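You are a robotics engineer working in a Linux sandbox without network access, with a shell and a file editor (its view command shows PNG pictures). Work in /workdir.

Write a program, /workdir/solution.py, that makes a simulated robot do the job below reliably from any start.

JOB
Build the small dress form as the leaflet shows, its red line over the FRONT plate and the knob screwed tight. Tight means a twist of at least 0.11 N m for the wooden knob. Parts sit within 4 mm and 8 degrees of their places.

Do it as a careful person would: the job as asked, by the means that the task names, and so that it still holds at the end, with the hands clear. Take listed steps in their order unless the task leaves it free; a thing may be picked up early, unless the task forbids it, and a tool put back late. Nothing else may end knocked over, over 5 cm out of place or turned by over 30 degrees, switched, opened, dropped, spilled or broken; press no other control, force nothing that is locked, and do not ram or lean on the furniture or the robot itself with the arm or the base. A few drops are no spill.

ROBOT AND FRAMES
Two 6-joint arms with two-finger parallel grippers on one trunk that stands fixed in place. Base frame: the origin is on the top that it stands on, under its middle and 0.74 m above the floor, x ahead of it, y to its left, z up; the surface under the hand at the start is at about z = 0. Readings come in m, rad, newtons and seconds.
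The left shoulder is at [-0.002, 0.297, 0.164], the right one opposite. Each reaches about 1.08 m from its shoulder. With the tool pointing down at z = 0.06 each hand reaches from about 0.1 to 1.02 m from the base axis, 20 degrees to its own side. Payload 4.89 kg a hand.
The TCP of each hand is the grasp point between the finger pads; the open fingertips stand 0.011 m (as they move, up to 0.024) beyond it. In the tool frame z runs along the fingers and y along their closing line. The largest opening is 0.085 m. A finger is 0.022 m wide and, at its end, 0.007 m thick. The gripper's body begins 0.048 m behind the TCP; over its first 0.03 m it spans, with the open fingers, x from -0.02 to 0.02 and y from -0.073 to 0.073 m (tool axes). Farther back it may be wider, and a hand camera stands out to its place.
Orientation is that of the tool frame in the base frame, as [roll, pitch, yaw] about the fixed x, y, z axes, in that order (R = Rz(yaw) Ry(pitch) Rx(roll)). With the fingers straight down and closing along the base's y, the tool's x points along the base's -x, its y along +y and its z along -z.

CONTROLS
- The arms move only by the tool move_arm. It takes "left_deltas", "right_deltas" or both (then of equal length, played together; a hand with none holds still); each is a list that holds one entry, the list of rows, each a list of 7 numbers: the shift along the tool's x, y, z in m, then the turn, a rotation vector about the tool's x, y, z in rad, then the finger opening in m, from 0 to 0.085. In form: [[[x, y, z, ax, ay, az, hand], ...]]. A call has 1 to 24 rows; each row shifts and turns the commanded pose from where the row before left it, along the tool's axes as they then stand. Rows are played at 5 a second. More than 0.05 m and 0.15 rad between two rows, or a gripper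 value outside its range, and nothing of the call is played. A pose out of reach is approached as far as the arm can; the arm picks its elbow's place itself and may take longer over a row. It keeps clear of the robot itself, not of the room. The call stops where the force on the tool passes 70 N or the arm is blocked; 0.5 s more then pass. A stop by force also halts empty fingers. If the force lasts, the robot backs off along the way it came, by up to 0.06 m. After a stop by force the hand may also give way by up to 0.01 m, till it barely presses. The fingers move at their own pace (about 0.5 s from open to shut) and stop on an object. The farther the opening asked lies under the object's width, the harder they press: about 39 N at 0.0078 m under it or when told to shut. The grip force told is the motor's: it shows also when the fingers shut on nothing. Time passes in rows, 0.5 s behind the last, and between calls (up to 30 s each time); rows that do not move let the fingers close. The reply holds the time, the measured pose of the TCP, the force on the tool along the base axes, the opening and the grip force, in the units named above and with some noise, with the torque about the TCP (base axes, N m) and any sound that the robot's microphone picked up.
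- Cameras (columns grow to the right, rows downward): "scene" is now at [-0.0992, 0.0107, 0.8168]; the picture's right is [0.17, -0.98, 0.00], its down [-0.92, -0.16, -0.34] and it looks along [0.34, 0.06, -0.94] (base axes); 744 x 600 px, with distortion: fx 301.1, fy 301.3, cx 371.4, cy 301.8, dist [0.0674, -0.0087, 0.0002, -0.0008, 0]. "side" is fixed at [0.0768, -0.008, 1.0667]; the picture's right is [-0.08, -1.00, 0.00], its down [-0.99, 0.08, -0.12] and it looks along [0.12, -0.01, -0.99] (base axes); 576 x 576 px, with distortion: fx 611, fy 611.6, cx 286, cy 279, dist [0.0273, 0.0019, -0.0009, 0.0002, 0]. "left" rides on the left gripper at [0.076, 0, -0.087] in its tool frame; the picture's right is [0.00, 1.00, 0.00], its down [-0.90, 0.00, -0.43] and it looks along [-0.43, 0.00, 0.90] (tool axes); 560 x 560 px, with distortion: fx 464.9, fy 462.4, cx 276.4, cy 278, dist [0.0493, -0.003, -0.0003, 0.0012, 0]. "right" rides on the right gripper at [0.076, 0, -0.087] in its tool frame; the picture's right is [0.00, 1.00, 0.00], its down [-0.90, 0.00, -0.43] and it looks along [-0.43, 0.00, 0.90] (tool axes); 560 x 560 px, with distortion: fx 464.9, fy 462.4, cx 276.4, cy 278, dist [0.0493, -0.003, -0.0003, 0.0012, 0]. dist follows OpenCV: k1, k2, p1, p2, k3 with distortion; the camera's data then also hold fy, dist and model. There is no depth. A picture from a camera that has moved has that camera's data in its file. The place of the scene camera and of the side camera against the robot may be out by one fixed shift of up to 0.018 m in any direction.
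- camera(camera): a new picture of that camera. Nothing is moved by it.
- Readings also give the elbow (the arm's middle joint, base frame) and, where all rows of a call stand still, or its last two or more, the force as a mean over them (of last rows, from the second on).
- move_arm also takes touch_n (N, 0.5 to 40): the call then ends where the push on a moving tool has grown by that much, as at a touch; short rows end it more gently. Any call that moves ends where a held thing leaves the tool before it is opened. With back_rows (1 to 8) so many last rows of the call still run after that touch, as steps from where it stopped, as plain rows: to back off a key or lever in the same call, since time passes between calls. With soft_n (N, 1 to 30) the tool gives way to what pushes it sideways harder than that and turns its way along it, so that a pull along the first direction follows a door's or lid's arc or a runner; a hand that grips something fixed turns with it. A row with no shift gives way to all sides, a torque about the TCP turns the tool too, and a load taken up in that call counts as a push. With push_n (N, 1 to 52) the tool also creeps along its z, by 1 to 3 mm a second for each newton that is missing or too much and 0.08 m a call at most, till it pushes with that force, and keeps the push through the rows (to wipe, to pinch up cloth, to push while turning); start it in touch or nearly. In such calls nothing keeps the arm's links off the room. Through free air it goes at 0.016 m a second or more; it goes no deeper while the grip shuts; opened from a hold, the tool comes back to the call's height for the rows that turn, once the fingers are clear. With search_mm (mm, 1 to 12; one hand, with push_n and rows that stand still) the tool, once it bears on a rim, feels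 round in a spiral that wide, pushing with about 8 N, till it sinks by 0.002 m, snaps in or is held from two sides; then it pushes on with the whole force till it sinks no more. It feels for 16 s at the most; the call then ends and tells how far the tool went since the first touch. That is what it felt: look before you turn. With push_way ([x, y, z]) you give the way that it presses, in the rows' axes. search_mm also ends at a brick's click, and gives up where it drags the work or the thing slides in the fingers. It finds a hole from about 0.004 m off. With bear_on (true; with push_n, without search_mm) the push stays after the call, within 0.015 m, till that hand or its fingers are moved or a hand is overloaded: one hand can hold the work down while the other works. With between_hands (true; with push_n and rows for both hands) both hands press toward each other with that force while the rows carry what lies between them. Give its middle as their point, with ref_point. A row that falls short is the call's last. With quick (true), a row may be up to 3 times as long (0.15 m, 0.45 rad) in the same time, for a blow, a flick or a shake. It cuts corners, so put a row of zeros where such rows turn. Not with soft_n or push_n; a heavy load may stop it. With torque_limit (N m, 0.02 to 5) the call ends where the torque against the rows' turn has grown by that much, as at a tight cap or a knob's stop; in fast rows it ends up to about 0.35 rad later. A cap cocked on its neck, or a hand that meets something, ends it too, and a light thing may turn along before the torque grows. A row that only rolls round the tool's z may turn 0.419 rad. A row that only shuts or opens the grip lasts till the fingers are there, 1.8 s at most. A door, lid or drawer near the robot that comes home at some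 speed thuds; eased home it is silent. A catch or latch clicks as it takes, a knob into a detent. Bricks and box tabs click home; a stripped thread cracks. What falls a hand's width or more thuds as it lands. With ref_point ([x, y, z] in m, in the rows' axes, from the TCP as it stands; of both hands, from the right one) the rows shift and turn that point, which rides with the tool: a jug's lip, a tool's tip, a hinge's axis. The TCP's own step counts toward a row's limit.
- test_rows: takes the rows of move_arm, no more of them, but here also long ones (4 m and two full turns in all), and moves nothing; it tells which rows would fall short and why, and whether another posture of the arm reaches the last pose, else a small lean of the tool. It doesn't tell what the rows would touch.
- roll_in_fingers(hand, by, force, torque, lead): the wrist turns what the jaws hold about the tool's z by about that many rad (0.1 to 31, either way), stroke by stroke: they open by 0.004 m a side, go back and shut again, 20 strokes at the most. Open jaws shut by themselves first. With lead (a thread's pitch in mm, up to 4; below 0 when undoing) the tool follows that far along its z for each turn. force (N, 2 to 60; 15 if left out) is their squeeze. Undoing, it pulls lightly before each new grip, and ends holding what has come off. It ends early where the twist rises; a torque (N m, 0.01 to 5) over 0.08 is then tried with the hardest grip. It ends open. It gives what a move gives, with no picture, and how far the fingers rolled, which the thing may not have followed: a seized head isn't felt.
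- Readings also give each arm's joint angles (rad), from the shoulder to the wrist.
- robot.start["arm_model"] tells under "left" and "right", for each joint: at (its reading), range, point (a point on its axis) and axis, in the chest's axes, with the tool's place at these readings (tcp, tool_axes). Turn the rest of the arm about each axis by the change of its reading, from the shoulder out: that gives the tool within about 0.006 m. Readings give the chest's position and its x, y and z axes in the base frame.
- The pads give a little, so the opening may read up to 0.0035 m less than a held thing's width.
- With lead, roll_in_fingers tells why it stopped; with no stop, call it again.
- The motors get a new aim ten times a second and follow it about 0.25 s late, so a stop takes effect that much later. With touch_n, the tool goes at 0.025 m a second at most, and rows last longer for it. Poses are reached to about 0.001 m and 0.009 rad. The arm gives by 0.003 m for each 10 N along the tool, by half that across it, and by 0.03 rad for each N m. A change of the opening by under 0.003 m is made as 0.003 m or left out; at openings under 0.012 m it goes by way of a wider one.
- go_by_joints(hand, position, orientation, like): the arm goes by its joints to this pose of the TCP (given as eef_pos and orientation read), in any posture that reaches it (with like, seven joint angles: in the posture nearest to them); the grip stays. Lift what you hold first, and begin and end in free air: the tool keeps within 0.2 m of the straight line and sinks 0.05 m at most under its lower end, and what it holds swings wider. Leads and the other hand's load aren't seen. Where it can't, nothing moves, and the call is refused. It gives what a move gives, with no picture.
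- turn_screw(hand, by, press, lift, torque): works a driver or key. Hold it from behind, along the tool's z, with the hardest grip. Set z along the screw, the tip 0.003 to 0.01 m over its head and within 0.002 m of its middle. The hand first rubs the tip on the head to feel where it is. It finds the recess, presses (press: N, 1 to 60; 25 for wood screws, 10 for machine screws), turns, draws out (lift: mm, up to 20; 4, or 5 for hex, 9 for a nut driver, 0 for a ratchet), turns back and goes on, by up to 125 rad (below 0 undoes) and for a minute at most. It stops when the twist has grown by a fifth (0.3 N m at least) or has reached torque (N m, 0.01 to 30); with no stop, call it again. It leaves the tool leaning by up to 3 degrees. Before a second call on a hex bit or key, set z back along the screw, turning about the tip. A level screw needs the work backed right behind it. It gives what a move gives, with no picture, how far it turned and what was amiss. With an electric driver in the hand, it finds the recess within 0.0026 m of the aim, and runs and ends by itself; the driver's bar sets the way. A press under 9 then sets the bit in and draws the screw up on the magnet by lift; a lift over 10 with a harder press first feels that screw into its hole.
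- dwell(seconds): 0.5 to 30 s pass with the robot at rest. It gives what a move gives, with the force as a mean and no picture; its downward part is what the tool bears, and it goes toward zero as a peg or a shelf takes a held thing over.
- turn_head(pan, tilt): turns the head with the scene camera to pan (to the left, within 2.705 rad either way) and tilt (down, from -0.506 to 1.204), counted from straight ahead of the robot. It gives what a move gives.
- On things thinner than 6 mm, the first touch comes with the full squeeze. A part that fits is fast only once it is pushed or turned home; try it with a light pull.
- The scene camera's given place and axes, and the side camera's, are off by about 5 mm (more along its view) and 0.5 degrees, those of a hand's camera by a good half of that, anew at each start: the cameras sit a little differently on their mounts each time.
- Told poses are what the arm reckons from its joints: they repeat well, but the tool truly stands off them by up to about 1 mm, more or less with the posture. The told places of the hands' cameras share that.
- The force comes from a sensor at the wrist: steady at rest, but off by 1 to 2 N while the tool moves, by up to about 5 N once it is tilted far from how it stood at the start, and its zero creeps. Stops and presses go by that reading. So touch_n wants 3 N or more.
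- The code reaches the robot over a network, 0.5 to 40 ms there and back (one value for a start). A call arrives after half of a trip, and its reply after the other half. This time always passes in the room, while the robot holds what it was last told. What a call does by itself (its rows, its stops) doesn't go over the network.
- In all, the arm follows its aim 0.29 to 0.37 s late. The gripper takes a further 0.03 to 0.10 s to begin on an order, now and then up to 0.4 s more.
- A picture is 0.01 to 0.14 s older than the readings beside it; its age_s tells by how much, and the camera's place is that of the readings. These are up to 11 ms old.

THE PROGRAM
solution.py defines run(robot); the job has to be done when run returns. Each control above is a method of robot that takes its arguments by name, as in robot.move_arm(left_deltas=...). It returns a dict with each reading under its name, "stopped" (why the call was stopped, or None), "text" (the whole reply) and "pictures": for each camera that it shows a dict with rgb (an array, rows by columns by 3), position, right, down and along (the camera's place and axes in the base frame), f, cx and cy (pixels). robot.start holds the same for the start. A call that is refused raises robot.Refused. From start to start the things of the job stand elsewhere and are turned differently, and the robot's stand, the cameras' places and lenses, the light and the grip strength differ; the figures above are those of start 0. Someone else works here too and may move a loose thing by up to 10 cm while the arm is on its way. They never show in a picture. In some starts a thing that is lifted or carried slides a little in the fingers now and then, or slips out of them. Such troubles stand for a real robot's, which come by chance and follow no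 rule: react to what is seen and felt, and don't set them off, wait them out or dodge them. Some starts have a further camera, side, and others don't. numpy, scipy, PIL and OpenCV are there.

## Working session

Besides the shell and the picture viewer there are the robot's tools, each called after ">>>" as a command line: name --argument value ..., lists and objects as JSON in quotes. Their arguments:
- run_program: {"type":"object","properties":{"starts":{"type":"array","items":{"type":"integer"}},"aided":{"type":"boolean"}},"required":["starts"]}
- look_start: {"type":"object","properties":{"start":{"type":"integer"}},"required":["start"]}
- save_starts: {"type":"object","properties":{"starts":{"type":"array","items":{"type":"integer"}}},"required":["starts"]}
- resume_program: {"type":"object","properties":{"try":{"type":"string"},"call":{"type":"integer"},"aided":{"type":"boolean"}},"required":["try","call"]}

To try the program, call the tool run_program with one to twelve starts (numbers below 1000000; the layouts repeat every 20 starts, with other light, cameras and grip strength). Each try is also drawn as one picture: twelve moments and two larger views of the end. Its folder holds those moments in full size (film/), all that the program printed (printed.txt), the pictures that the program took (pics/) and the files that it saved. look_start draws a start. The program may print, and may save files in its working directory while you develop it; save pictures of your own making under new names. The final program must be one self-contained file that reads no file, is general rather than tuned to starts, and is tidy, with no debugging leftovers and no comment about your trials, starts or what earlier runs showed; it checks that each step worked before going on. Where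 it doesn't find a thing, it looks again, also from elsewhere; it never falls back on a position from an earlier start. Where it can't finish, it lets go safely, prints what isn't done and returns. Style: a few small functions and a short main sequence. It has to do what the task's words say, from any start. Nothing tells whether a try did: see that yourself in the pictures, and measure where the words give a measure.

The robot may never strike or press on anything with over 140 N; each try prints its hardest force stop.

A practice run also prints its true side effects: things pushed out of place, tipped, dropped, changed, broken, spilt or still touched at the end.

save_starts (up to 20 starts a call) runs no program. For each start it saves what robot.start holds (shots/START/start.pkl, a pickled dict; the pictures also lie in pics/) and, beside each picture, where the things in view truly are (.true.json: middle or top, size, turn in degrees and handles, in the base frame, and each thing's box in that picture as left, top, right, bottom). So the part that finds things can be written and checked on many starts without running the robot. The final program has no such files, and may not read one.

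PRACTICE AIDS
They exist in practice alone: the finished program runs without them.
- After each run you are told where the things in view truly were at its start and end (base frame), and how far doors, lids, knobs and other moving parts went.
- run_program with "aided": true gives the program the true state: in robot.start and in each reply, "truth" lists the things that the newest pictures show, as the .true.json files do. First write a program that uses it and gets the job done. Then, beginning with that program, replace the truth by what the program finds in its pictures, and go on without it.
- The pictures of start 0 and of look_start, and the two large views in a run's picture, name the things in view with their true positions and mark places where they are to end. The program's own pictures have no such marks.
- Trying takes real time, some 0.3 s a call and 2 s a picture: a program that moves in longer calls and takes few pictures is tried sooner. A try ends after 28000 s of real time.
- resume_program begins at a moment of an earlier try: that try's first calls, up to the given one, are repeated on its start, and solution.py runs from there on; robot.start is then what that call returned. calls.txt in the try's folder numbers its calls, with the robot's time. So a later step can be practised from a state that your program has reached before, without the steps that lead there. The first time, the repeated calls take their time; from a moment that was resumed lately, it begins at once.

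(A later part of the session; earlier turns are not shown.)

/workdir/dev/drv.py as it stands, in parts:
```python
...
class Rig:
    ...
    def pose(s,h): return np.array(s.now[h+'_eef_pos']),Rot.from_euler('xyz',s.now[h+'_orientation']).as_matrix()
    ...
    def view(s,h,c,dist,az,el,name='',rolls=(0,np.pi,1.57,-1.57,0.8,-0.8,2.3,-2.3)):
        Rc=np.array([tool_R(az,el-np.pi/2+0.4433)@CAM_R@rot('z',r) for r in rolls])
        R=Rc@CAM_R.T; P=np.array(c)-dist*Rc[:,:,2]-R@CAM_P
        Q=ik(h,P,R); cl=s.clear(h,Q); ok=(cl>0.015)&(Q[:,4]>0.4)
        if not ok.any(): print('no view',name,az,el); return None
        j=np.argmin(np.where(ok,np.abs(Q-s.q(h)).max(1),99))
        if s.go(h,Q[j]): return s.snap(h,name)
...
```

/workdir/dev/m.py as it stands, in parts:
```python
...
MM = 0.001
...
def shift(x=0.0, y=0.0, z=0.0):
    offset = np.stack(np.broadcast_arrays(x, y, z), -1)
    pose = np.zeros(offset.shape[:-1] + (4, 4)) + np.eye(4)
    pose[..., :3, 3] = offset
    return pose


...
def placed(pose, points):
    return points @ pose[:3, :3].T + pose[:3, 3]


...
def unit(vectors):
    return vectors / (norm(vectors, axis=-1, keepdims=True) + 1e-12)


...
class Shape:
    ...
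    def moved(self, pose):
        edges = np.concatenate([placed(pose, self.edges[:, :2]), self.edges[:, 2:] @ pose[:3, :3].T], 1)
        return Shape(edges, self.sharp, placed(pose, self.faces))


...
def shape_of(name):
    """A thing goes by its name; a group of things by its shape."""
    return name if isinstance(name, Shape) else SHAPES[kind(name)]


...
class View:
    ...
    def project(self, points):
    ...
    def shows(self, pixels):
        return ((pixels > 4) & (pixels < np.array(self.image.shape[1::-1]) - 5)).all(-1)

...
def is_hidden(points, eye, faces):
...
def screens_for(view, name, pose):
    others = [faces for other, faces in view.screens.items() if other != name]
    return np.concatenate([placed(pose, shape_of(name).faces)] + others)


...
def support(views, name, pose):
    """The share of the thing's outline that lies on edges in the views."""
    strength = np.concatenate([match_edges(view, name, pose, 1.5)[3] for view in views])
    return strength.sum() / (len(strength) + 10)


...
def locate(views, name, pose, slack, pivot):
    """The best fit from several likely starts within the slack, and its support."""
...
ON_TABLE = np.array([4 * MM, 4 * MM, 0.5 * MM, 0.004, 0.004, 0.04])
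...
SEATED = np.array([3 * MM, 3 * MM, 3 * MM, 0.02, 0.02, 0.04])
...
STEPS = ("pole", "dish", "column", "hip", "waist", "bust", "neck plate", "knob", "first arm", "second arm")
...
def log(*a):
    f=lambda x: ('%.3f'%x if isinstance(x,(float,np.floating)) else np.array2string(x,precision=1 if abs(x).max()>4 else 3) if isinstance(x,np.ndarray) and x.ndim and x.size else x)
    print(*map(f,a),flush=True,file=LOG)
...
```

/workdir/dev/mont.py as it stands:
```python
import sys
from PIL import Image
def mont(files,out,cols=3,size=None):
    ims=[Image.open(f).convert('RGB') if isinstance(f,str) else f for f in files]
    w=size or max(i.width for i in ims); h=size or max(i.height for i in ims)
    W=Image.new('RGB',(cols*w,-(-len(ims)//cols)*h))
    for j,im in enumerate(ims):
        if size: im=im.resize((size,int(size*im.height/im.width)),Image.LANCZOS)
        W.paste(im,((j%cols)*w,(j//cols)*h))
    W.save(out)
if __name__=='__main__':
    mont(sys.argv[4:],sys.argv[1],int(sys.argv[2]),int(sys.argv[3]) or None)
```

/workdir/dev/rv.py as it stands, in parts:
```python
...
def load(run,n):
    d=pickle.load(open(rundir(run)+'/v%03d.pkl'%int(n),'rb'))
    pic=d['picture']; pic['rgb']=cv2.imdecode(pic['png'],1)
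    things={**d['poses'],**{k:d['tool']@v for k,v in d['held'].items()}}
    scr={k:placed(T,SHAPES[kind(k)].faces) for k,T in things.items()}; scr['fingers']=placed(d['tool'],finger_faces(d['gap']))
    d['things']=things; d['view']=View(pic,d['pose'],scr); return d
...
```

```bash
cd /workdir/runs; ls; for s in 8 13 19; do echo "=== $s"; grep -n -E "=====|MISHAP|stopped|in hand|take|lifted|SOUND" 014_start$s/log.txt | cut -c1-130 | head -75; done | grep -v "in hand.*\[ *-\?0\.. *-\?0\.. *-\?0\.." | head -150
```

```text
002_start15
003_start15
004_start2
005_start2
006_start2
008_start0
009_start9
010_start9
011_start10
011_start9
012_start1
012_start10
012_start11
012_start12
012_start13
012_start2
012_start3
012_start4
012_start5
012_start6
012_start7
012_start8
013_start0
013_start10
013_start11
013_start12
013_start13
013_start14
013_start19
013_start2
013_start3
013_start5
013_start7
013_start8
014_start13
014_start19
014_start8
015_start13
016_start4
=== 8
57:===== pole 145.600
62:take pole right [   0.     9.1  126.7 1872.5 1872.5 -590.4] 0.010
67:lifted 0.010 0.300
77:stopped: stopped in row 8 (right hand): the force on the tool changed by as much as was asked; the commanded pose now lies on t
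85:===== dish 200.200
90:take dish right [  -3.6    5.3   21.3 1198.7 2242.6 -401.1] 0.058
95:lifted 0.058 0.800
98:in hand dish [ 0.094 -1.282  0.288 -1.286  0.096  0.347] 0.793
102:in hand dish [-0.128 -0.299 -0.246 -2.005 -0.871  0.075] 0.814
105:stopped: stopped in row 8 (right hand): the force on the tool changed by as much as was asked; the commanded pose now lies on 
113:===== column 261.900
119:take column left [   9.     1.8   39.9 2907.6  286.4 -972.9] 0.028
124:lifted 0.028 0.700
131:in hand column [ 0.023  0.379  0.147 -0.568  0.658 -0.99 ] 0.793
134:stopped: stopped in row 9 (left hand): the force on the tool changed by as much as was asked; the commanded pose now lies on t
142:===== hip 339.500
148:take hip left [    3.      1.4    27.7    -0.  -2879.8    -0. ] 0.054
153:lifted 0.054 1.900
157:stopped: stopped in row 12 (left hand): the force on the tool changed by as much as was asked; the commanded pose now lies on 
163:take hip left [    6.8     1.4    28.1 -2987.8     0.    970.8] 0.054
168:lifted 0.054 1.600
171:in hand hip [ 0.502  0.652  0.19  -3.796 -2.144  3.429] 0.803
175:in hand hip [-0.438  0.177  0.03  -0.369  1.488  3.01 ] 0.850
178:stopped: stopped in row 8 (left hand): the force on the tool changed by as much as was asked; the commanded pose now lies on t
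186:===== waist 446.600
192:take waist left [  -2.8    0.    31.3    0.  2932.2    0. ] 0.043
196:stopped: stopped in row 12 (left hand): the force on the tool changed by as much as was asked; the commanded pose now lies on 
197:MISHAP the fingers met something
218:take waist left [  -2.8    0.    31.3    0.  2932.2    0. ] 0.043
223:lifted 0.042 1.700
227:stopped: stopped in row 10 (left hand): the force on the tool changed by as much as was asked; the commanded pose now lies on 
243:take waist left [ -14.     0.    32.     0.  2600.5    0. ] 0.043
248:lifted 0.042 1.400
251:in hand waist [  1.1   0.7   2.5  10.  -43.1  -5.4] 0.880
258:stopped: stopped in row 8 (left hand): the force on the tool changed by as much as was asked; the commanded pose now lies on t
266:===== bust 625.500
271:take bust left [    0.     -0.     90.4 -3141.6     0.      0. ] 0.026
276:lifted 0.025 1.100
281:MISHAP the pole is not where it was
301:in hand bust [ -0.8  -0.3  -2.1  -7.5 -15.3   9.4] 0.807
303:MISHAP the pole is not where it was
323:in hand bust [-0.082 -0.489 -0.188 -3.862  2.268 -0.128] 0.753
324:stopped: stopped in row 10 (left hand): the force on the tool changed by as much as was asked; the commanded pose now lies on 
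330:take bust right [   0.     0.    90.4 2221.4 2221.4   -0. ] 0.025
336:lifted 0.028 0.800
339:in hand bust [-0.9 -0.2 -5.2 14.8 -0.1  3.2] 0.843
343:in hand bust [ 0.093 -0.475 -0.175 -0.088 -1.048  1.128] 0.837
346:stopped: stopped in row 9 (right hand): the force on the tool changed by as much as was asked; the commanded pose now lies on 
354:===== neck plate 856.400
359:take neck plate right [    0.     -0.     26.  -2428.5  1993.      0. ] 0.030
364:MISHAP it slipped out of the fingers
378:take neck plate right [    0.     -0.     26.  -1993.   2428.5     0. ] 0.030
383:lifted 0.030 1.000
386:in hand neck plate [ 0.5 -1.  -1.6  7.3 -1.3  0.6] 0.788
390:in hand neck plate [ 0.168  0.29  -0.263  0.8   -0.357 -0.216] 0.785
392:MISHAP it slipped out of the fingers
441:MISHAP no grip suits
489:MISHAP no grip suits
508:MISHAP no grip suits
527:MISHAP no grip suits
546:MISHAP no grip suits
565:MISHAP no grip suits
584:MISHAP no grip suits
603:MISHAP no grip suits
622:MISHAP no grip suits
641:MISHAP no grip suits
=== 13
57:===== pole 141.400
62:take pole right [   0.     9.1  126.7 1872.5 1872.5 -590.4] 0.010
67:lifted 0.010 0.800
70:in hand pole [ 0.9  1.  -0.2  4.1  2.7  0.8] 0.966
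74:in hand pole [-0.038 -0.283  0.121 -2.744  0.505  0.313] 0.965
77:stopped: stopped in row 9 (right hand): the force on the tool changed by as much as was asked; the commanded pose now lies on t
85:===== dish 197.800
90:take dish right [   -1.3    -6.3    21.3 -1642.   2000.8   549.4] 0.058
95:lifted 0.058 0.600
102:in hand dish [ 0.121 -0.012  0.254  1.645  0.26  -0.005] 0.843
105:stopped: stopped in row 6 (right hand): the force on the tool changed by as much as was asked; the commanded pose now lies on 
113:===== column 266.700
118:take column left [    9.     -1.8    39.9 -2907.6   286.4   972.9] 0.028
124:lifted 0.027 1.000
127:in hand column [-4.8  0.7 -1.5  9.3 47.   0.4] 0.795
131:in hand column [-0.05   0.016 -0.155  0.787  1.272  0.314] 0.812
134:stopped: stopped in row 6 (left hand): the force on the tool changed by as much as was asked; the commanded pose now lies on t
142:===== hip 349.300
148:take hip right [  -6.8    1.4   28.1    0.  2513.3    0. ] 0.054
154:lifted 0.054 1.000
156:MISHAP the arm did not get where it was sent
352:MISHAP there is no room to look
391:take hip left [   0.     5.    53.8 2081.7 2081.7 -274.1] 0.076
396:lifted 0.073 0.700
399:in hand hip [ 0.5  1.5 -0.1  5.8 -5.3  4.8] 0.612
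400:stopped: stopped in row 13 (left hand): the force on the tool changed by as much as was asked; the commanded pose now lies on 
422:take hip left [   12.9     1.4    28.3 -3027.3     0.    839.6] 0.054
427:lifted 0.054 0.800
430:in hand hip [  1.1  -1.   -1.2   5.9 -96.9  -2.8] 0.830
437:stopped: stopped in row 7 (left hand): the force on the tool changed by as much as was asked; the commanded pose now lies on t
438:stopped: stopped in row 9 (left hand): the force on the tool changed by as much as was asked; the commanded pose now lies on t
440:SOUND heard thud
447:===== waist 1117.700
452:take waist left [  -7.9    0.    31.7    0.  2513.3    0. ] 0.043
457:lifted 0.041 0.500
460:in hand waist [ 0.079  0.296  0.433 -3.98  -2.178 -0.056] 0.816
464:in hand waist [ 0.126  0.14   0.185 -0.64  -1.362 -0.861] 0.843
467:stopped: stopped in row 9 (left hand): the force on the tool changed by as much as was asked; the commanded pose now lies on t
475:===== bust 1173.600
480:take bust left [  -0.     0.    90.4    0.  3141.6    0. ] 0.026
485:lifted 0.025 1.500
490:MISHAP the pole is not where it was
506:MISHAP it slipped out of the fingers
521:take bust right [   0.    10.2   92.7 1926.9 1926.9 -516.3] 0.025
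527:lifted 0.025 1.100
530:in hand bust [-0.645  0.654 -0.187 -2.439 -1.649 -3.51 ] 0.887
531:stopped: stopped in row 13 (right hand): the force on the tool changed by as much as was asked; the commanded pose now lies on
553:take bust left [    0.     -0.     90.4 -3141.6     0.      0. ] 0.026
559:lifted 0.025 0.800
562:in hand bust [  0.8  -1.5  -4.4  -7.3 -40.2   9.3] 0.771
564:MISHAP the pole is not where it was
586:MISHAP the pole is not where it was
606:in hand bust [ -1.4   1.5  -2.    0.2 -15.4  11.6] 0.767
607:stopped: stopped in row 10 (left hand): the force on the tool changed by as much as was asked; the commanded pose now lies on 
613:take bust left [    0.     -0.     90.4 -3141.6     0.      0. ] 0.026
618:lifted 0.025 -0.200
621:in hand bust [ 1.  -1.3  0.2 -3.5 -4.8  0.5] 0.776
623:MISHAP the pole is not where it was
645:MISHAP the pole is not where it was
665:in hand bust [ -3.2  -0.7  -4.8  -5.3 -18.1  17.7] 0.794
666:stopped: stopped in row 11 (left hand): the force on the tool changed by as much as was asked; the commanded pose now lies on 
672:take bust right [    0.     -0.     90.4 -3141.6     0.      0. ] 0.026
678:lifted 0.025 1.400
683:MISHAP the pole is not where it was
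696:in hand bust [-0.391 -0.07  -0.177 -1.697  1.906  0.139] 0.835
698:MISHAP the pole is not where it was
711:in hand bust [ -1.2  -1.6  -3.2  -3.8 -15.9   3.5] 0.800
712:stopped: stopped in row 12 (right hand): the force on the tool changed by as much as was asked; the commanded pose now lies on
718:take bust left [  -0.     0.    90.4    0.  3141.6    0. ] 0.026
=== 19
57:===== pole 125.200
62:take pole left [    9.1    -0.    126.7 -2996.2     0.    944.7] 0.010
67:lifted 0.010 1.200
74:in hand pole [-0.015 -0.188 -0.237  0.007  0.528  0.121] 0.962
77:stopped: stopped in row 10 (left hand): the force on the tool changed by as much as was asked; the commanded pose now lies on t
85:===== dish 181.900
90:take dish left [  -6.3    4.2   20.7  689.3 2272.4 -285.5] 0.058
95:lifted 0.058 1.000
102:in hand dish [-0.133 -0.07   0.033 -0.672 -0.487  0.1  ] 0.836
105:stopped: stopped in row 9 (left hand): the force on the tool changed by as much as was asked; the commanded pose now lies on t
113:===== column 246.500
118:take column left [    9.     -1.8    39.9 -2907.6   286.4   972.9] 0.028
```

```bash
cd /workdir/dev; cat > t19.py <<'E'
from rv import *
def colours(view,name,pose):
    faces=placed(pose,shape_of(name).faces); eye=view.pose[:3,3]
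    n=np.cross(faces[:,1]-faces[:,0],faces[:,2]-faces[:,0]); c=faces.mean(1)
    w=np.maximum((n*unit(eye-c)).sum(1),0)*((unit(n)*unit(eye-c)).sum(1)>0.3)
    rng=np.random.default_rng(0); i=rng.choice(len(c),200,p=w/w.sum()); p=(faces[i]*rng.dirichlet([2,2,2],200)[:,:,None]).sum(1)
    px=view.project(p); k=view.shows(px)&~is_hidden(p,eye,screens_for(view,name,pose))
    return view.image[px[k,1].round().astype(int),px[k,0].round().astype(int)]
for run in sys.argv[1:]:
    res={}
    for n in range(8,60):
        try: d=load(run,n)
        except Exception as e: continue
        v=d['view']
        for name,T in d['things'].items():
            if name in('leaflet',): continue
            if norm(T[:3,3]-v.pose[:3,3])>0.42: continue
            c=colours(v,name,T)
            if len(c)>100: res.setdefault(name,[]).append(np.median(c,0))
    print(run)
    for name,c in res.items():
        c=np.array(c); l=np.log(c+8); ch=np.c_[l[:,0]-l[:,1],l[:,2]-l[:,1],l.mean(1)]
        print('  %-12s'%name,len(c),np.median(c,0).round(),np.median(ch,0).round(2),'dev90',np.percentile(abs(ch-np.median(ch,0)),90,axis=0).round(2))
E
OMP_NUM_THREADS=1 python t19.py 14.8 14.13 14.19; python rv.py 14.8 3 420 1 2 3 >/dev/null
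```

```text
14.8
  foot         16 [48. 43. 41.] [ 0.08 -0.04  3.95] dev90 [0.03 0.05 0.29]
  hip          19 [122. 102.  80.] [ 0.13 -0.19  4.67] dev90 [0.07 0.07 0.55]
  stand board  6 [188. 156. 120.] [ 0.18 -0.26  5.08] dev90 [0.02 0.04 0.14]
  pole         11 [128.  89.  30.] [ 0.35 -0.9   4.36] dev90 [0.09 0.25 0.23]
  dish         13 [110.  73.  25.] [ 0.32 -0.86  4.21] dev90 [0.09 0.14 0.62]
  column       8 [46. 30. 20.] [ 0.3  -0.3   3.65] dev90 [0.05 0.07 0.47]
  neck plate   8 [155. 116.  50.] [ 0.26 -0.75  4.65] dev90 [0.16 0.4  0.88]
  knob         6 [61. 40. 27.] [ 0.35 -0.31  3.88] dev90 [0.03 0.06 0.35]
  body board   3 [131. 107.  79.] [ 0.19 -0.28  4.72] dev90 [0.03 0.02 0.2 ]
  waist        11 [123. 110.  90.] [ 0.11 -0.18  4.75] dev90 [0.04 0.04 0.36]
  bust         3 [141. 120. 100.] [ 0.14 -0.17  4.85] dev90 [0.01 0.04 0.21]
  first arm    4 [132. 119. 108.] [ 0.07 -0.09  4.84] dev90 [0.04 0.06 0.09]
  second arm   4 [149. 138. 122.] [ 0.08 -0.12  4.97] dev90 [0.02 0.06 0.07]
14.13
  foot         13 [46. 44. 43.] [ 0.04 -0.02  3.96] dev90 [0.02 0.04 0.15]
  stand board  12 [167. 143. 107.] [ 0.15 -0.26  4.98] dev90 [0.04 0.05 0.32]
  neck plate   9 [150. 122.  54.] [ 0.22 -0.76  4.69] dev90 [0.13 0.42 0.63]
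  knob         9 [59. 42. 29.] [ 0.31 -0.3   3.91] dev90 [0.02 0.04 0.33]
  dish         12 [100.  68.  22.] [ 0.32 -0.87  4.14] dev90 [0.11 0.14 0.65]
  column       9 [53. 37. 24.] [ 0.28 -0.29  3.79] dev90 [0.08 0.17 0.7 ]
  body board   8 [124. 104.  76.] [ 0.18 -0.28  4.68] dev90 [0.02 0.02 0.12]
  hip          26 [99. 89. 71.] [ 0.08 -0.17  4.54] dev90 [0.06 0.06 0.5 ]
  waist        11 [116. 104.  85.] [ 0.11 -0.18  4.69] dev90 [0.04 0.04 0.3 ]
  bust         8 [122. 111.  96.] [ 0.1  -0.15  4.76] dev90 [0.03 0.04 0.29]
  pole         10 [105.  70.  22.] [ 0.36 -0.94  4.19] dev90 [0.04 0.16 0.16]
  first arm    6 [80. 71. 60.] [ 0.09 -0.13  4.35] dev90 [0.04 0.07 0.45]
  second arm   5 [78. 70. 59.] [ 0.08 -0.1   4.33] dev90 [0.03 0.06 0.48]
14.19
  foot         17 [42. 40. 37.] [ 0.04 -0.05  3.86] dev90 [0.04 0.04 0.21]
  knob         14 [68. 50. 34.] [ 0.29 -0.31  4.04] dev90 [0.03 0.04 0.33]
  neck plate   10 [118.  88.  35.] [ 0.26 -0.82  4.38] dev90 [0.11 0.26 0.61]
  stand board  8 [156. 136. 101.] [ 0.14 -0.28  4.92] dev90 [0.01 0.03 0.1 ]
  pole         13 [84. 59. 15.] [ 0.33 -1.03  3.95] dev90 [0.11 0.25 0.28]
  dish         16 [94. 71. 21.] [ 0.29 -0.93  4.12] dev90 [0.12 0.23 0.53]
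  column       12 [39. 26. 17.] [ 0.29 -0.31  3.53] dev90 [0.12 0.2  0.64]
  body board   2 [144. 125.  93.] [ 0.14 -0.28  4.84] dev90 [0.02 0.01 0.04]
  hip          16 [102.  84.  60.] [ 0.13 -0.26  4.48] dev90 [0.08 0.12 0.55]
  waist        3 [156. 149. 128.] [ 0.05 -0.14  5.02] dev90 [0.   0.   0.02]
  bust         3 [134. 125. 107.] [ 0.08 -0.15  4.87] dev90 [0.02 0.01 0.01]
  first arm    3 [132. 128. 112.] [ 0.03 -0.13  4.88] dev90 [0.01 0.04 0.25]
  second arm   3 [136. 130. 113.] [ 0.04 -0.14  4.9 ] dev90 [0.02 0.02 0.07]
```

View /workdir/pics/a.png

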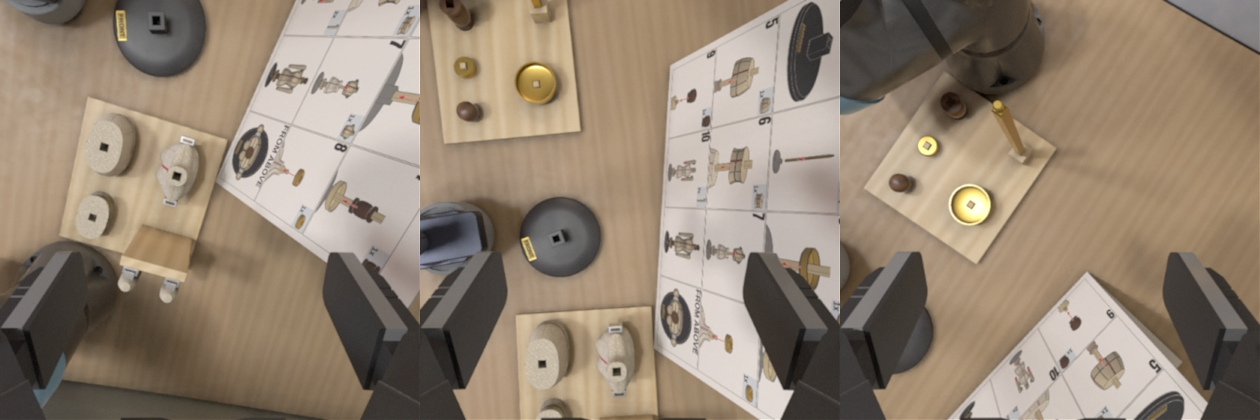

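```bash
cd /workdir/dev; cat > t20.py <<'E'
from rv import *
def tints(views,name,pose):
    faces=placed(pose,shape_of(name).faces); out=[]
    for view in views:
        eye=view.pose[:3,3]
        areas=np.maximum((np.cross(faces[:,1]-faces[:,0],faces[:,2]-faces[:,0])*unit(eye-faces[:,0])).sum(1),0)
        p=faces[np.searchsorted(areas.cumsum(),np.linspace(0,areas.sum(),150,endpoint=False))].mean(1)
        px=view.project(p); px=px[view.shows(px)&~is_hidden(p,eye,screens_for(view,name,pose))].astype(int)
        out.append(view.image[px[:,1],px[:,0]])
    return np.log(np.concatenate(out)+8)@np.array([[1,-1,0],[0,-1,1],[1/3]*3]).T/[0.18,0.35,1.1]
for run in sys.argv[1:]:
    res={}; col={}; false={}
    for n in range(12,90):
        try: d=load(run,n)
        except Exception as e: continue
        v=d['view']
        for name,T in d['things'].items():
            if name in('leaflet','foot') or 'board' in name: continue
            if norm(T[:3,3]-v.pose[:3,3])>0.42: continue
            c=tints([v],name,T)
            if len(c)>75 and support([v],name,locate([v],name,T,ON_TABLE/2,T)[0] if n<18 else T)>0.6:
                if name not in col: col[name]=np.median(c,0)
                res.setdefault(name,[]).append((norm(c-col[name],axis=1)<1).mean())
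        for name,z in(('dish',37),('column',42),('hip',84),('waist',134),('bust',162),('neck plate',238),('knob',248)):
            if name in col and name not in d['done'] and name not in d['held'] and 'foot' in d['poses'] and len(d['done'])==STEPS.index(name):
                T=d['poses']['foot']@shift(z=z*MM)
                if name in d['poses'] and norm((d['poses'][name]-T)[:3,3])<.02: continue
                c=tints([v],name,T)
                if len(c)>75 and norm(T[:3,3]-v.pose[:3,3])<0.3: false.setdefault(name,[]).append(((norm(c-col[name],axis=1)<1).mean(),locate([v],name,T,SEATED,T)[1]))
    print(run)
    for name,c in res.items(): print('  %-12s'%name,np.sort(c)[:7].round(2),'false',np.round(false.get(name,[]),2).tolist()[:5])
E
OMP_NUM_THREADS=1 python t20.py 14.8 14.13 14.19
```

```text
14.8
  pole         [0.67 0.84 0.9  0.91 0.99 0.99 1.  ] false []
  dish         [0.13 0.42 0.42 0.57 0.64 0.66 0.66] false []
  column       [0.63 0.64 0.94 0.98 1.  ] false []
  neck plate   [0.09 0.29 0.54 0.75 0.85 0.86 0.87] false []
  knob         [0.78 0.79 0.81 0.81 0.82 0.84 0.91] false []
  hip          [0.47 0.48 0.75 0.76 0.79 0.96 0.97] false []
  waist        [0.94 0.96 0.97 0.97 0.97 1.   1.  ] false [[0.96, 0.72], [0.93, 0.41]]
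  bust         [0.82 0.87 0.88 0.88 0.89 0.92 0.93] false []
  first arm    [0.85 1.   1.   1.  ] false []
  second arm   [0.62 0.73 0.99 1.  ] false []
14.13
  pole         [0.61 0.77 0.8  1.  ] false []
  dish         [0.17 0.36 0.37 0.38 0.54 0.6  0.7 ] false []
  column       [0.34 0.69 0.71 0.81 0.93 0.95 0.96] false []
  neck plate   [0.13 0.14 0.27 0.46 0.86 0.87 0.92] false []
  knob         [0.81 0.82 0.83 0.85 0.86 0.87 0.91] false []
  hip          [0.89 0.9  0.93 0.93 0.93 0.95 0.96] false []
  waist        [0.97 0.97 0.99 1.   1.   1.  ] false []
  bust         [0.91 0.97 0.97 0.99] false []
  first arm    [0.56 0.59 0.7  0.9  0.97 0.99 1.  ] false []
  second arm   [0.68 0.89 0.93 0.95 0.96 0.96] false []
14.19
  neck plate   [0.08 0.25 0.51 0.68 0.69 0.73 0.83] false []
  knob         [0.79 0.81 0.82 0.85 0.85 0.86 0.86] false []
  pole         [0.   0.   0.   0.19 0.2  0.33 0.4 ] false []
  dish         [0.18 0.22 0.34 0.36 0.39 0.44 0.53] false []
  column       [0.07 0.08 0.18 0.2  0.2  0.24 0.28] false []
  hip          [0.56 0.57 0.77 0.81 0.89 0.97 0.97] false [[0.24, 0.4], [0.09, 0.31]]
  waist        [0.38 0.67 0.91 0.92 0.95 0.96 0.99] false []
  bust         [0.88 0.9  0.91 0.92 0.93 0.94 0.94] false []
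  first arm    [0.87 1.   1.  ] false []
  second arm   [0.77 0.77 0.79 0.79 0.99 1.   1.  ] false []
```

```bash
cd /workdir/dev; cat > t20.py <<'E'
from rv import *
def tints(views,name,pose):
    faces=placed(pose,shape_of(name).faces); out=[]
    for view in views:
        eye=view.pose[:3,3]
        areas=np.maximum((np.cross(faces[:,1]-faces[:,0],faces[:,2]-faces[:,0])*unit(eye-faces[:,0])).sum(1),0)
        p=faces[np.searchsorted(areas.cumsum(),np.linspace(0,areas.sum(),150,endpoint=False))].mean(1)
        px=view.project(p); px=px[view.shows(px)&~is_hidden(p,eye,screens_for(view,name,pose))].astype(int)
        out.append(view.image[px[:,1],px[:,0]])
    return np.concatenate(out)
def classes(c):
    r,g,b=c.T+8
    brass=b<0.66*g; dark=(g<90)&(r>1.17*g); cloth=~brass&(r<1.25*g)
    return [brass.mean(),dark.mean(),cloth.mean()]
res={}
for run in sys.argv[1:]:
    for n in range(12,80):
        try: d=load(run,n)
        except Exception as e: continue
        v=d['view']
        for name,T in d['things'].items():
            if name in('leaflet',): continue
            if norm(T[:3,3]-v.pose[:3,3])>0.42: continue
            c=tints([v],name,T)
            if len(c)>75 and (support([v],name,T)>0.6 or 'board' in name): res.setdefault(name,[]).append(classes(c))
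for name,c in res.items(): print('  %-12s'%name,len(c),*[np.percentile(np.array(c)[:,k],[0,5,50,95]).round(2) for k in range(3)])
E
OMP_NUM_THREADS=1 python t20.py 14.8 14.13 14.19 13.0 13.2 13.3 13.5 13.7 13.10 13.11 13.12 13.14
```

```text
  foot         31 [0.   0.   0.04 0.12] [0.   0.01 0.06 0.16] [0.85 0.88 0.94 1.  ]
  stand board  25 [0. 0. 0. 0.] [0.   0.   0.   0.29] [0.64 0.98 1.   1.  ]
  dish         37 [0.72 0.83 0.97 1.  ] [0.1  0.16 0.66 0.93] [0.   0.   0.01 0.17]
  body board   23 [0.   0.   0.   0.05] [0.   0.   0.01 0.5 ] [0.62 0.83 0.99 1.  ]
  neck plate   20 [0.16 0.19 0.93 0.99] [0.05 0.08 0.37 0.73] [0.   0.   0.07 0.8 ]
  knob         23 [0.03 0.03 0.09 0.19] [0.82 0.85 0.89 0.93] [0.07 0.1  0.19 0.25]
  pole         17 [0.91 0.95 1.   1.  ] [0.2  0.4  0.96 1.  ] [0.   0.   0.   0.05]
  hip          31 [0.   0.   0.   0.02] [0.   0.   0.02 0.29] [0.82 0.91 1.   1.  ]
  column       20 [0.   0.   0.14 0.49] [0.31 0.53 0.91 1.  ] [0.   0.04 0.22 0.71]
  waist        18 [0.   0.   0.   0.01] [0.   0.   0.06 0.36] [0.89 0.91 1.   1.  ]
  first arm    11 [0.   0.   0.   0.01] [0.   0.   0.02 0.12] [0.98 0.98 1.   1.  ]
  second arm   12 [0.   0.   0.   0.03] [0.03 0.03 0.05 0.13] [0.96 0.96 1.   1.  ]
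  bust         19 [0. 0. 0. 0.] [0.   0.01 0.03 0.15] [0.9  0.94 0.99 1.  ]
```

```bash
cd /workdir/dev; cat > t21.py <<'E'
import glob,pickle,numpy as np
for r in sorted(glob.glob('../runs/01[234]_*')):
    first={}; moved={}; n=0
    for f in sorted(glob.glob(r+'/v*.pkl')):
        d=pickle.load(open(f,'rb')); t=d.get('truth')
        if not t: continue
        n+=1
        for x in (t['things'] if isinstance(t,dict) else t):
            if x['name'] in('iron foot','dress form leaflet','body parts board','stand parts board'):
                c=np.array(x['centre']); first.setdefault(x['name'],c); moved[x['name']]=max(moved.get(x['name'],0),np.linalg.norm(c-first[x['name']]))
    print(r[8:],n,{k[:5]:round(v*1000) for k,v in moved.items() if v>0.002})
E
python t21.py; ls ../runs/014_start8 | grep -v '^v' 
```

```text
012_start1 59 {'stand': 2, 'body ': 2}
012_start10 61 {'body ': 2}
012_start11 22 {}
012_start12 0 {}
012_start13 20 {}
012_start2 22 {}
012_start3 0 {}
012_start4 62 {}
012_start5 22 {}
012_start6 65 {'body ': 2}
012_start7 59 {}
012_start8 15 {}
013_start0 3 {}
013_start10 3 {}
013_start11 3 {}
013_start12 3 {}
013_start13 3 {}
013_start14 3 {}
013_start19 0 {}
013_start2 3 {}
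013_start3 3 {}
013_start5 3 {}
013_start7 3 {}
013_start8 3 {}
014_start13 306 {}
014_start19 180 {}
014_start8 180 {'body ': 2}
calls.txt
film
film.png
log.txt
pics
printed.txt
solution.py
```

```bash
cd /workdir/runs; sed -n '422,446p' 014_start13/log.txt | cut -c1-200; grep -n "" 014_start13/calls.txt | sed -n '1,3p' | cut -c1-300; awk '{ if ($0 ~ /10[89][0-9]\.[0-9] s/) print }' 014_start13/calls.txt | cut -c1-260 | head -20
```

```text
take hip left [   12.9     1.4    28.3 -3027.3     0.    839.6] 0.054
travel left [-0.895 -0.281  2.649  2.235  1.044 -1.832] [0.03  0.014] 3
snap 139 1071.000
relocate hip [ 0.5 -0.2 -0.1  0.4 -0.1  6.7] 0.741
gap 0.054 35.7 [-1.1 -0.4  0. ]
lifted 0.054 0.800
travel left [1.275 0.114 1.436 1.149 1.939 2.451] [0.045 0.037] 3
snap 140 1088.800
in hand hip [  1.1  -1.   -1.2   5.9 -96.9  -2.8] 0.830
base pole [-0.5  1.3 -0.1 19.8 -5.7  5.1] 0.855
travel left [1.305 0.156 1.465 1.135 1.988 2.522] [0.037 0.035] 2
snap 141 1092.300
in hand hip [ 0.   0.5  0.9  5.6 30.2  1.8] 0.762
base pole [-1.   1.5 -0.3 20.4 -5.1  5.4] 0.901
try (0, 0) 0.000 False 155.910 [0.1 0.  0.6]
stopped: stopped in row 7 (left hand): the force on the tool changed by as much as was asked; the commanded pose now lies on the row's line, as far along as the tool got
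stopped: stopped in row 9 (left hand): the force on the tool changed by as much as was asked; the commanded pose now lies on the row's line, as far along as the tool got
seat True 134.943 [-0.3 -1.1  0.7]
SOUND heard thud
travel left [1.233 0.275 1.673 1.487 1.815 2.687] [0.036 0.025] 2
snap 142 1111.100
travel left [ 1.244 -0.254  2.466  2.664  1.83   0.486] [0.033 0.028] 4
snap 143 1117.700
relocate hip [ -0.6   0.4   0.5   3.4  -1.7 -14.4] 0.755
seated hip [ -0.6   0.4   0.5   3.4  -1.7 -14.4] 0.800
1:1 1.1 s move_arm
2:2 2.5 s move_arm
3:3 7.9 s move_arm
380 1085.1 s move_arm
381 1088.8 s move_arm
382 1088.8 s camera
383 1090.7 s move_arm
384 1092.3 s move_arm
385 1092.3 s camera
386 1094.5 s move_arm
387 1099.7 s move_arm
```

```bash
cd /workdir/dev; cat res.py; cat e6.py | head -30; grep -n "camera" ../runs/014_start8/calls.txt | sed -n '28,50p' | tr '\n' ';'; sed -n '160,186p' ../runs/014_start8/log.txt | cut -c1-150
```

```text
# res.py RUN N : prints a snippet that restores the rig as at view N
import sys,glob,pickle,numpy as np
r,_,s=sys.argv[1].partition('.')
d=pickle.load(open(glob.glob(f'../runs/{int(r):03d}_start{s or "*"}')[0]+'/v%03d.pkl'%int(sys.argv[2]),'rb'))
L=lambda D:'{'+','.join('%r:np.array(%r)'%(k,np.round(v,7).tolist()) for k,v in D.items())+'}'
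print(f'''
def restore(robot):
    rig=Rig(robot); rig.hand={d['hand']!r}; rig.poses={L(d['poses'])}; rig.held={L(d['held'])}; rig.corrections={L(d['corr'])}; rig.done={d['done']!r}
    if not rig.held: rig.openings[rig.hand]={min(float(d['gap']),.085)}
    for n in rig.held: rig.openings[rig.hand]=max(PARTS[kind(n)].width*MM-0.012,0)
    COUNT[0]={int(sys.argv[2])}
    return rig
''')
def run(robot):
    import re
    rig=Rig(robot); rng=np.random.default_rng(1); out=[]
    def selfgap(hand,q):
        c,r=arm_beads(hand,q[None],hand_beads(WIDEST)); c=c[0]
        d=norm(c[36:,None]-c[None,:16],axis=2)-r[36:,None]-r[:16]; i,j=np.unravel_index(d.argmin(),d.shape)
        return d.min(),i+36,j
    clear_the_view(rig); rig.hand='right'; rig.reach(shift(.3,-.25,.33)@pointing(0,0))
    while len(out)<220:
        T=shift(*rng.uniform([.0,-.42,.02],[.3,-.15,.2]))@pointing(rng.uniform(-2,2),rng.uniform(-.8,.8))
        q=joints_for('right',T)[0]
        if np.isnan(q).any() or not -.005<selfgap('right',q)[0]<.005: continue
        d=unit(unit((T[:3,3]-[.06,-.42,0])*[1,1,0])+rng.normal(size=3)*.3)
        poses=[shift(*d*s)@T for s in np.linspace(.066,0,23)]; Q=joints_for('right',np.array(poses))
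        if np.isnan(Q).any() or selfgap('right',Q[0])[0]<.04: continue
        rows=[[*to_twist(inv(a)@b).tolist(),WIDEST] for a,b in zip([rig.tool]+poses,poses)]
        try: t=robot.test_rows(right_deltas=[rows])['text']
        except robot.Refused as e: t='REFUSED '+str(e)
        out.append((t,Q,[selfgap('right',q) for q in Q]))
    pickle.dump(out,open('probe.pkl','wb'))
95:95 258.9 s camera;97:97 261.9 s camera;101:101 275.0 s camera;105:105 285.7 s camera;111:111 303.5 s camera;114:114 307.3 s camera;125:125 336.5 s camera;127:127 339.5 s camera;129:129 342.4 s camera;132:132 350.8 s camera;138:138 367.7 s camera;145:145 380.9 s camera;149:149 390.5 s camera;155:155 409.5 s camera;158:158 413.1 s camera;168:168 438.5 s camera;171:171 446.6 s camera;173:173 452.1 s camera;176:176 457.6 s camera;181:181 469.7 s camera;183:183 472.2 s camera;185:185 475.0 s camera;187:187 494.3 s camera;snap 39 380.900
relocate hip [ 0.091 -0.264  0.266  0.632 -0.111 -1.846] 0.792
plan hip 1 6
take hip left [    6.8     1.4    28.1 -2987.8     0.    970.8] 0.054
travel left [-0.945 -0.17   2.485  1.754  1.266 -2.698] [0.029 0.012] 3
snap 40 390.500
relocate hip [-0.2  0.5  0.1 -0.  -0.  10.8] 0.691
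gap 0.054 42.9 [0.4 0.2 1.4]
lifted 0.054 1.600
travel left [1.142 0.251 1.255 0.911 1.699 2.946] [0.045 0.045] 2
snap 41 409.500
in hand hip [ 0.502  0.652  0.19  -3.796 -2.144  3.429] 0.803
base pole [ 0.  -2.  -0.1 -1.5 -0.  17.2] 0.846
travel left [1.158 0.277 1.289 0.947 1.705 2.959] [0.045 0.035] 2
snap 42 413.100
in hand hip [-0.438  0.177  0.03  -0.369  1.488  3.01 ] 0.850
base pole [-0.1 -2.1 -0.1 -2.1  0.7 29.7] 0.905
try (0, 0) 0.000 False 156.649 [-2.1 -1.9 -0.3]
stopped: stopped in row 8 (left hand): the force on the tool changed by as much as was asked; the commanded pose now lies on the row's line, as far al
seat True 0.510 [-2.4 -1.7  1.1]
travel left [1.162 0.339 1.576 1.41  1.686 2.937] [0.013 0.026] 2
snap 43 438.500
travel left [ 1.271 -0.191  2.421  2.675  1.842  0.511] [0.032 0.029] 5
snap 44 446.600
relocate hip [ 2.  -1.3  0.3  6.5 -8.7 15. ] 0.798
seated hip [ 2.  -1.3  0.3  6.5 -8.7 15. ] 0.406
===== waist 446.600
```

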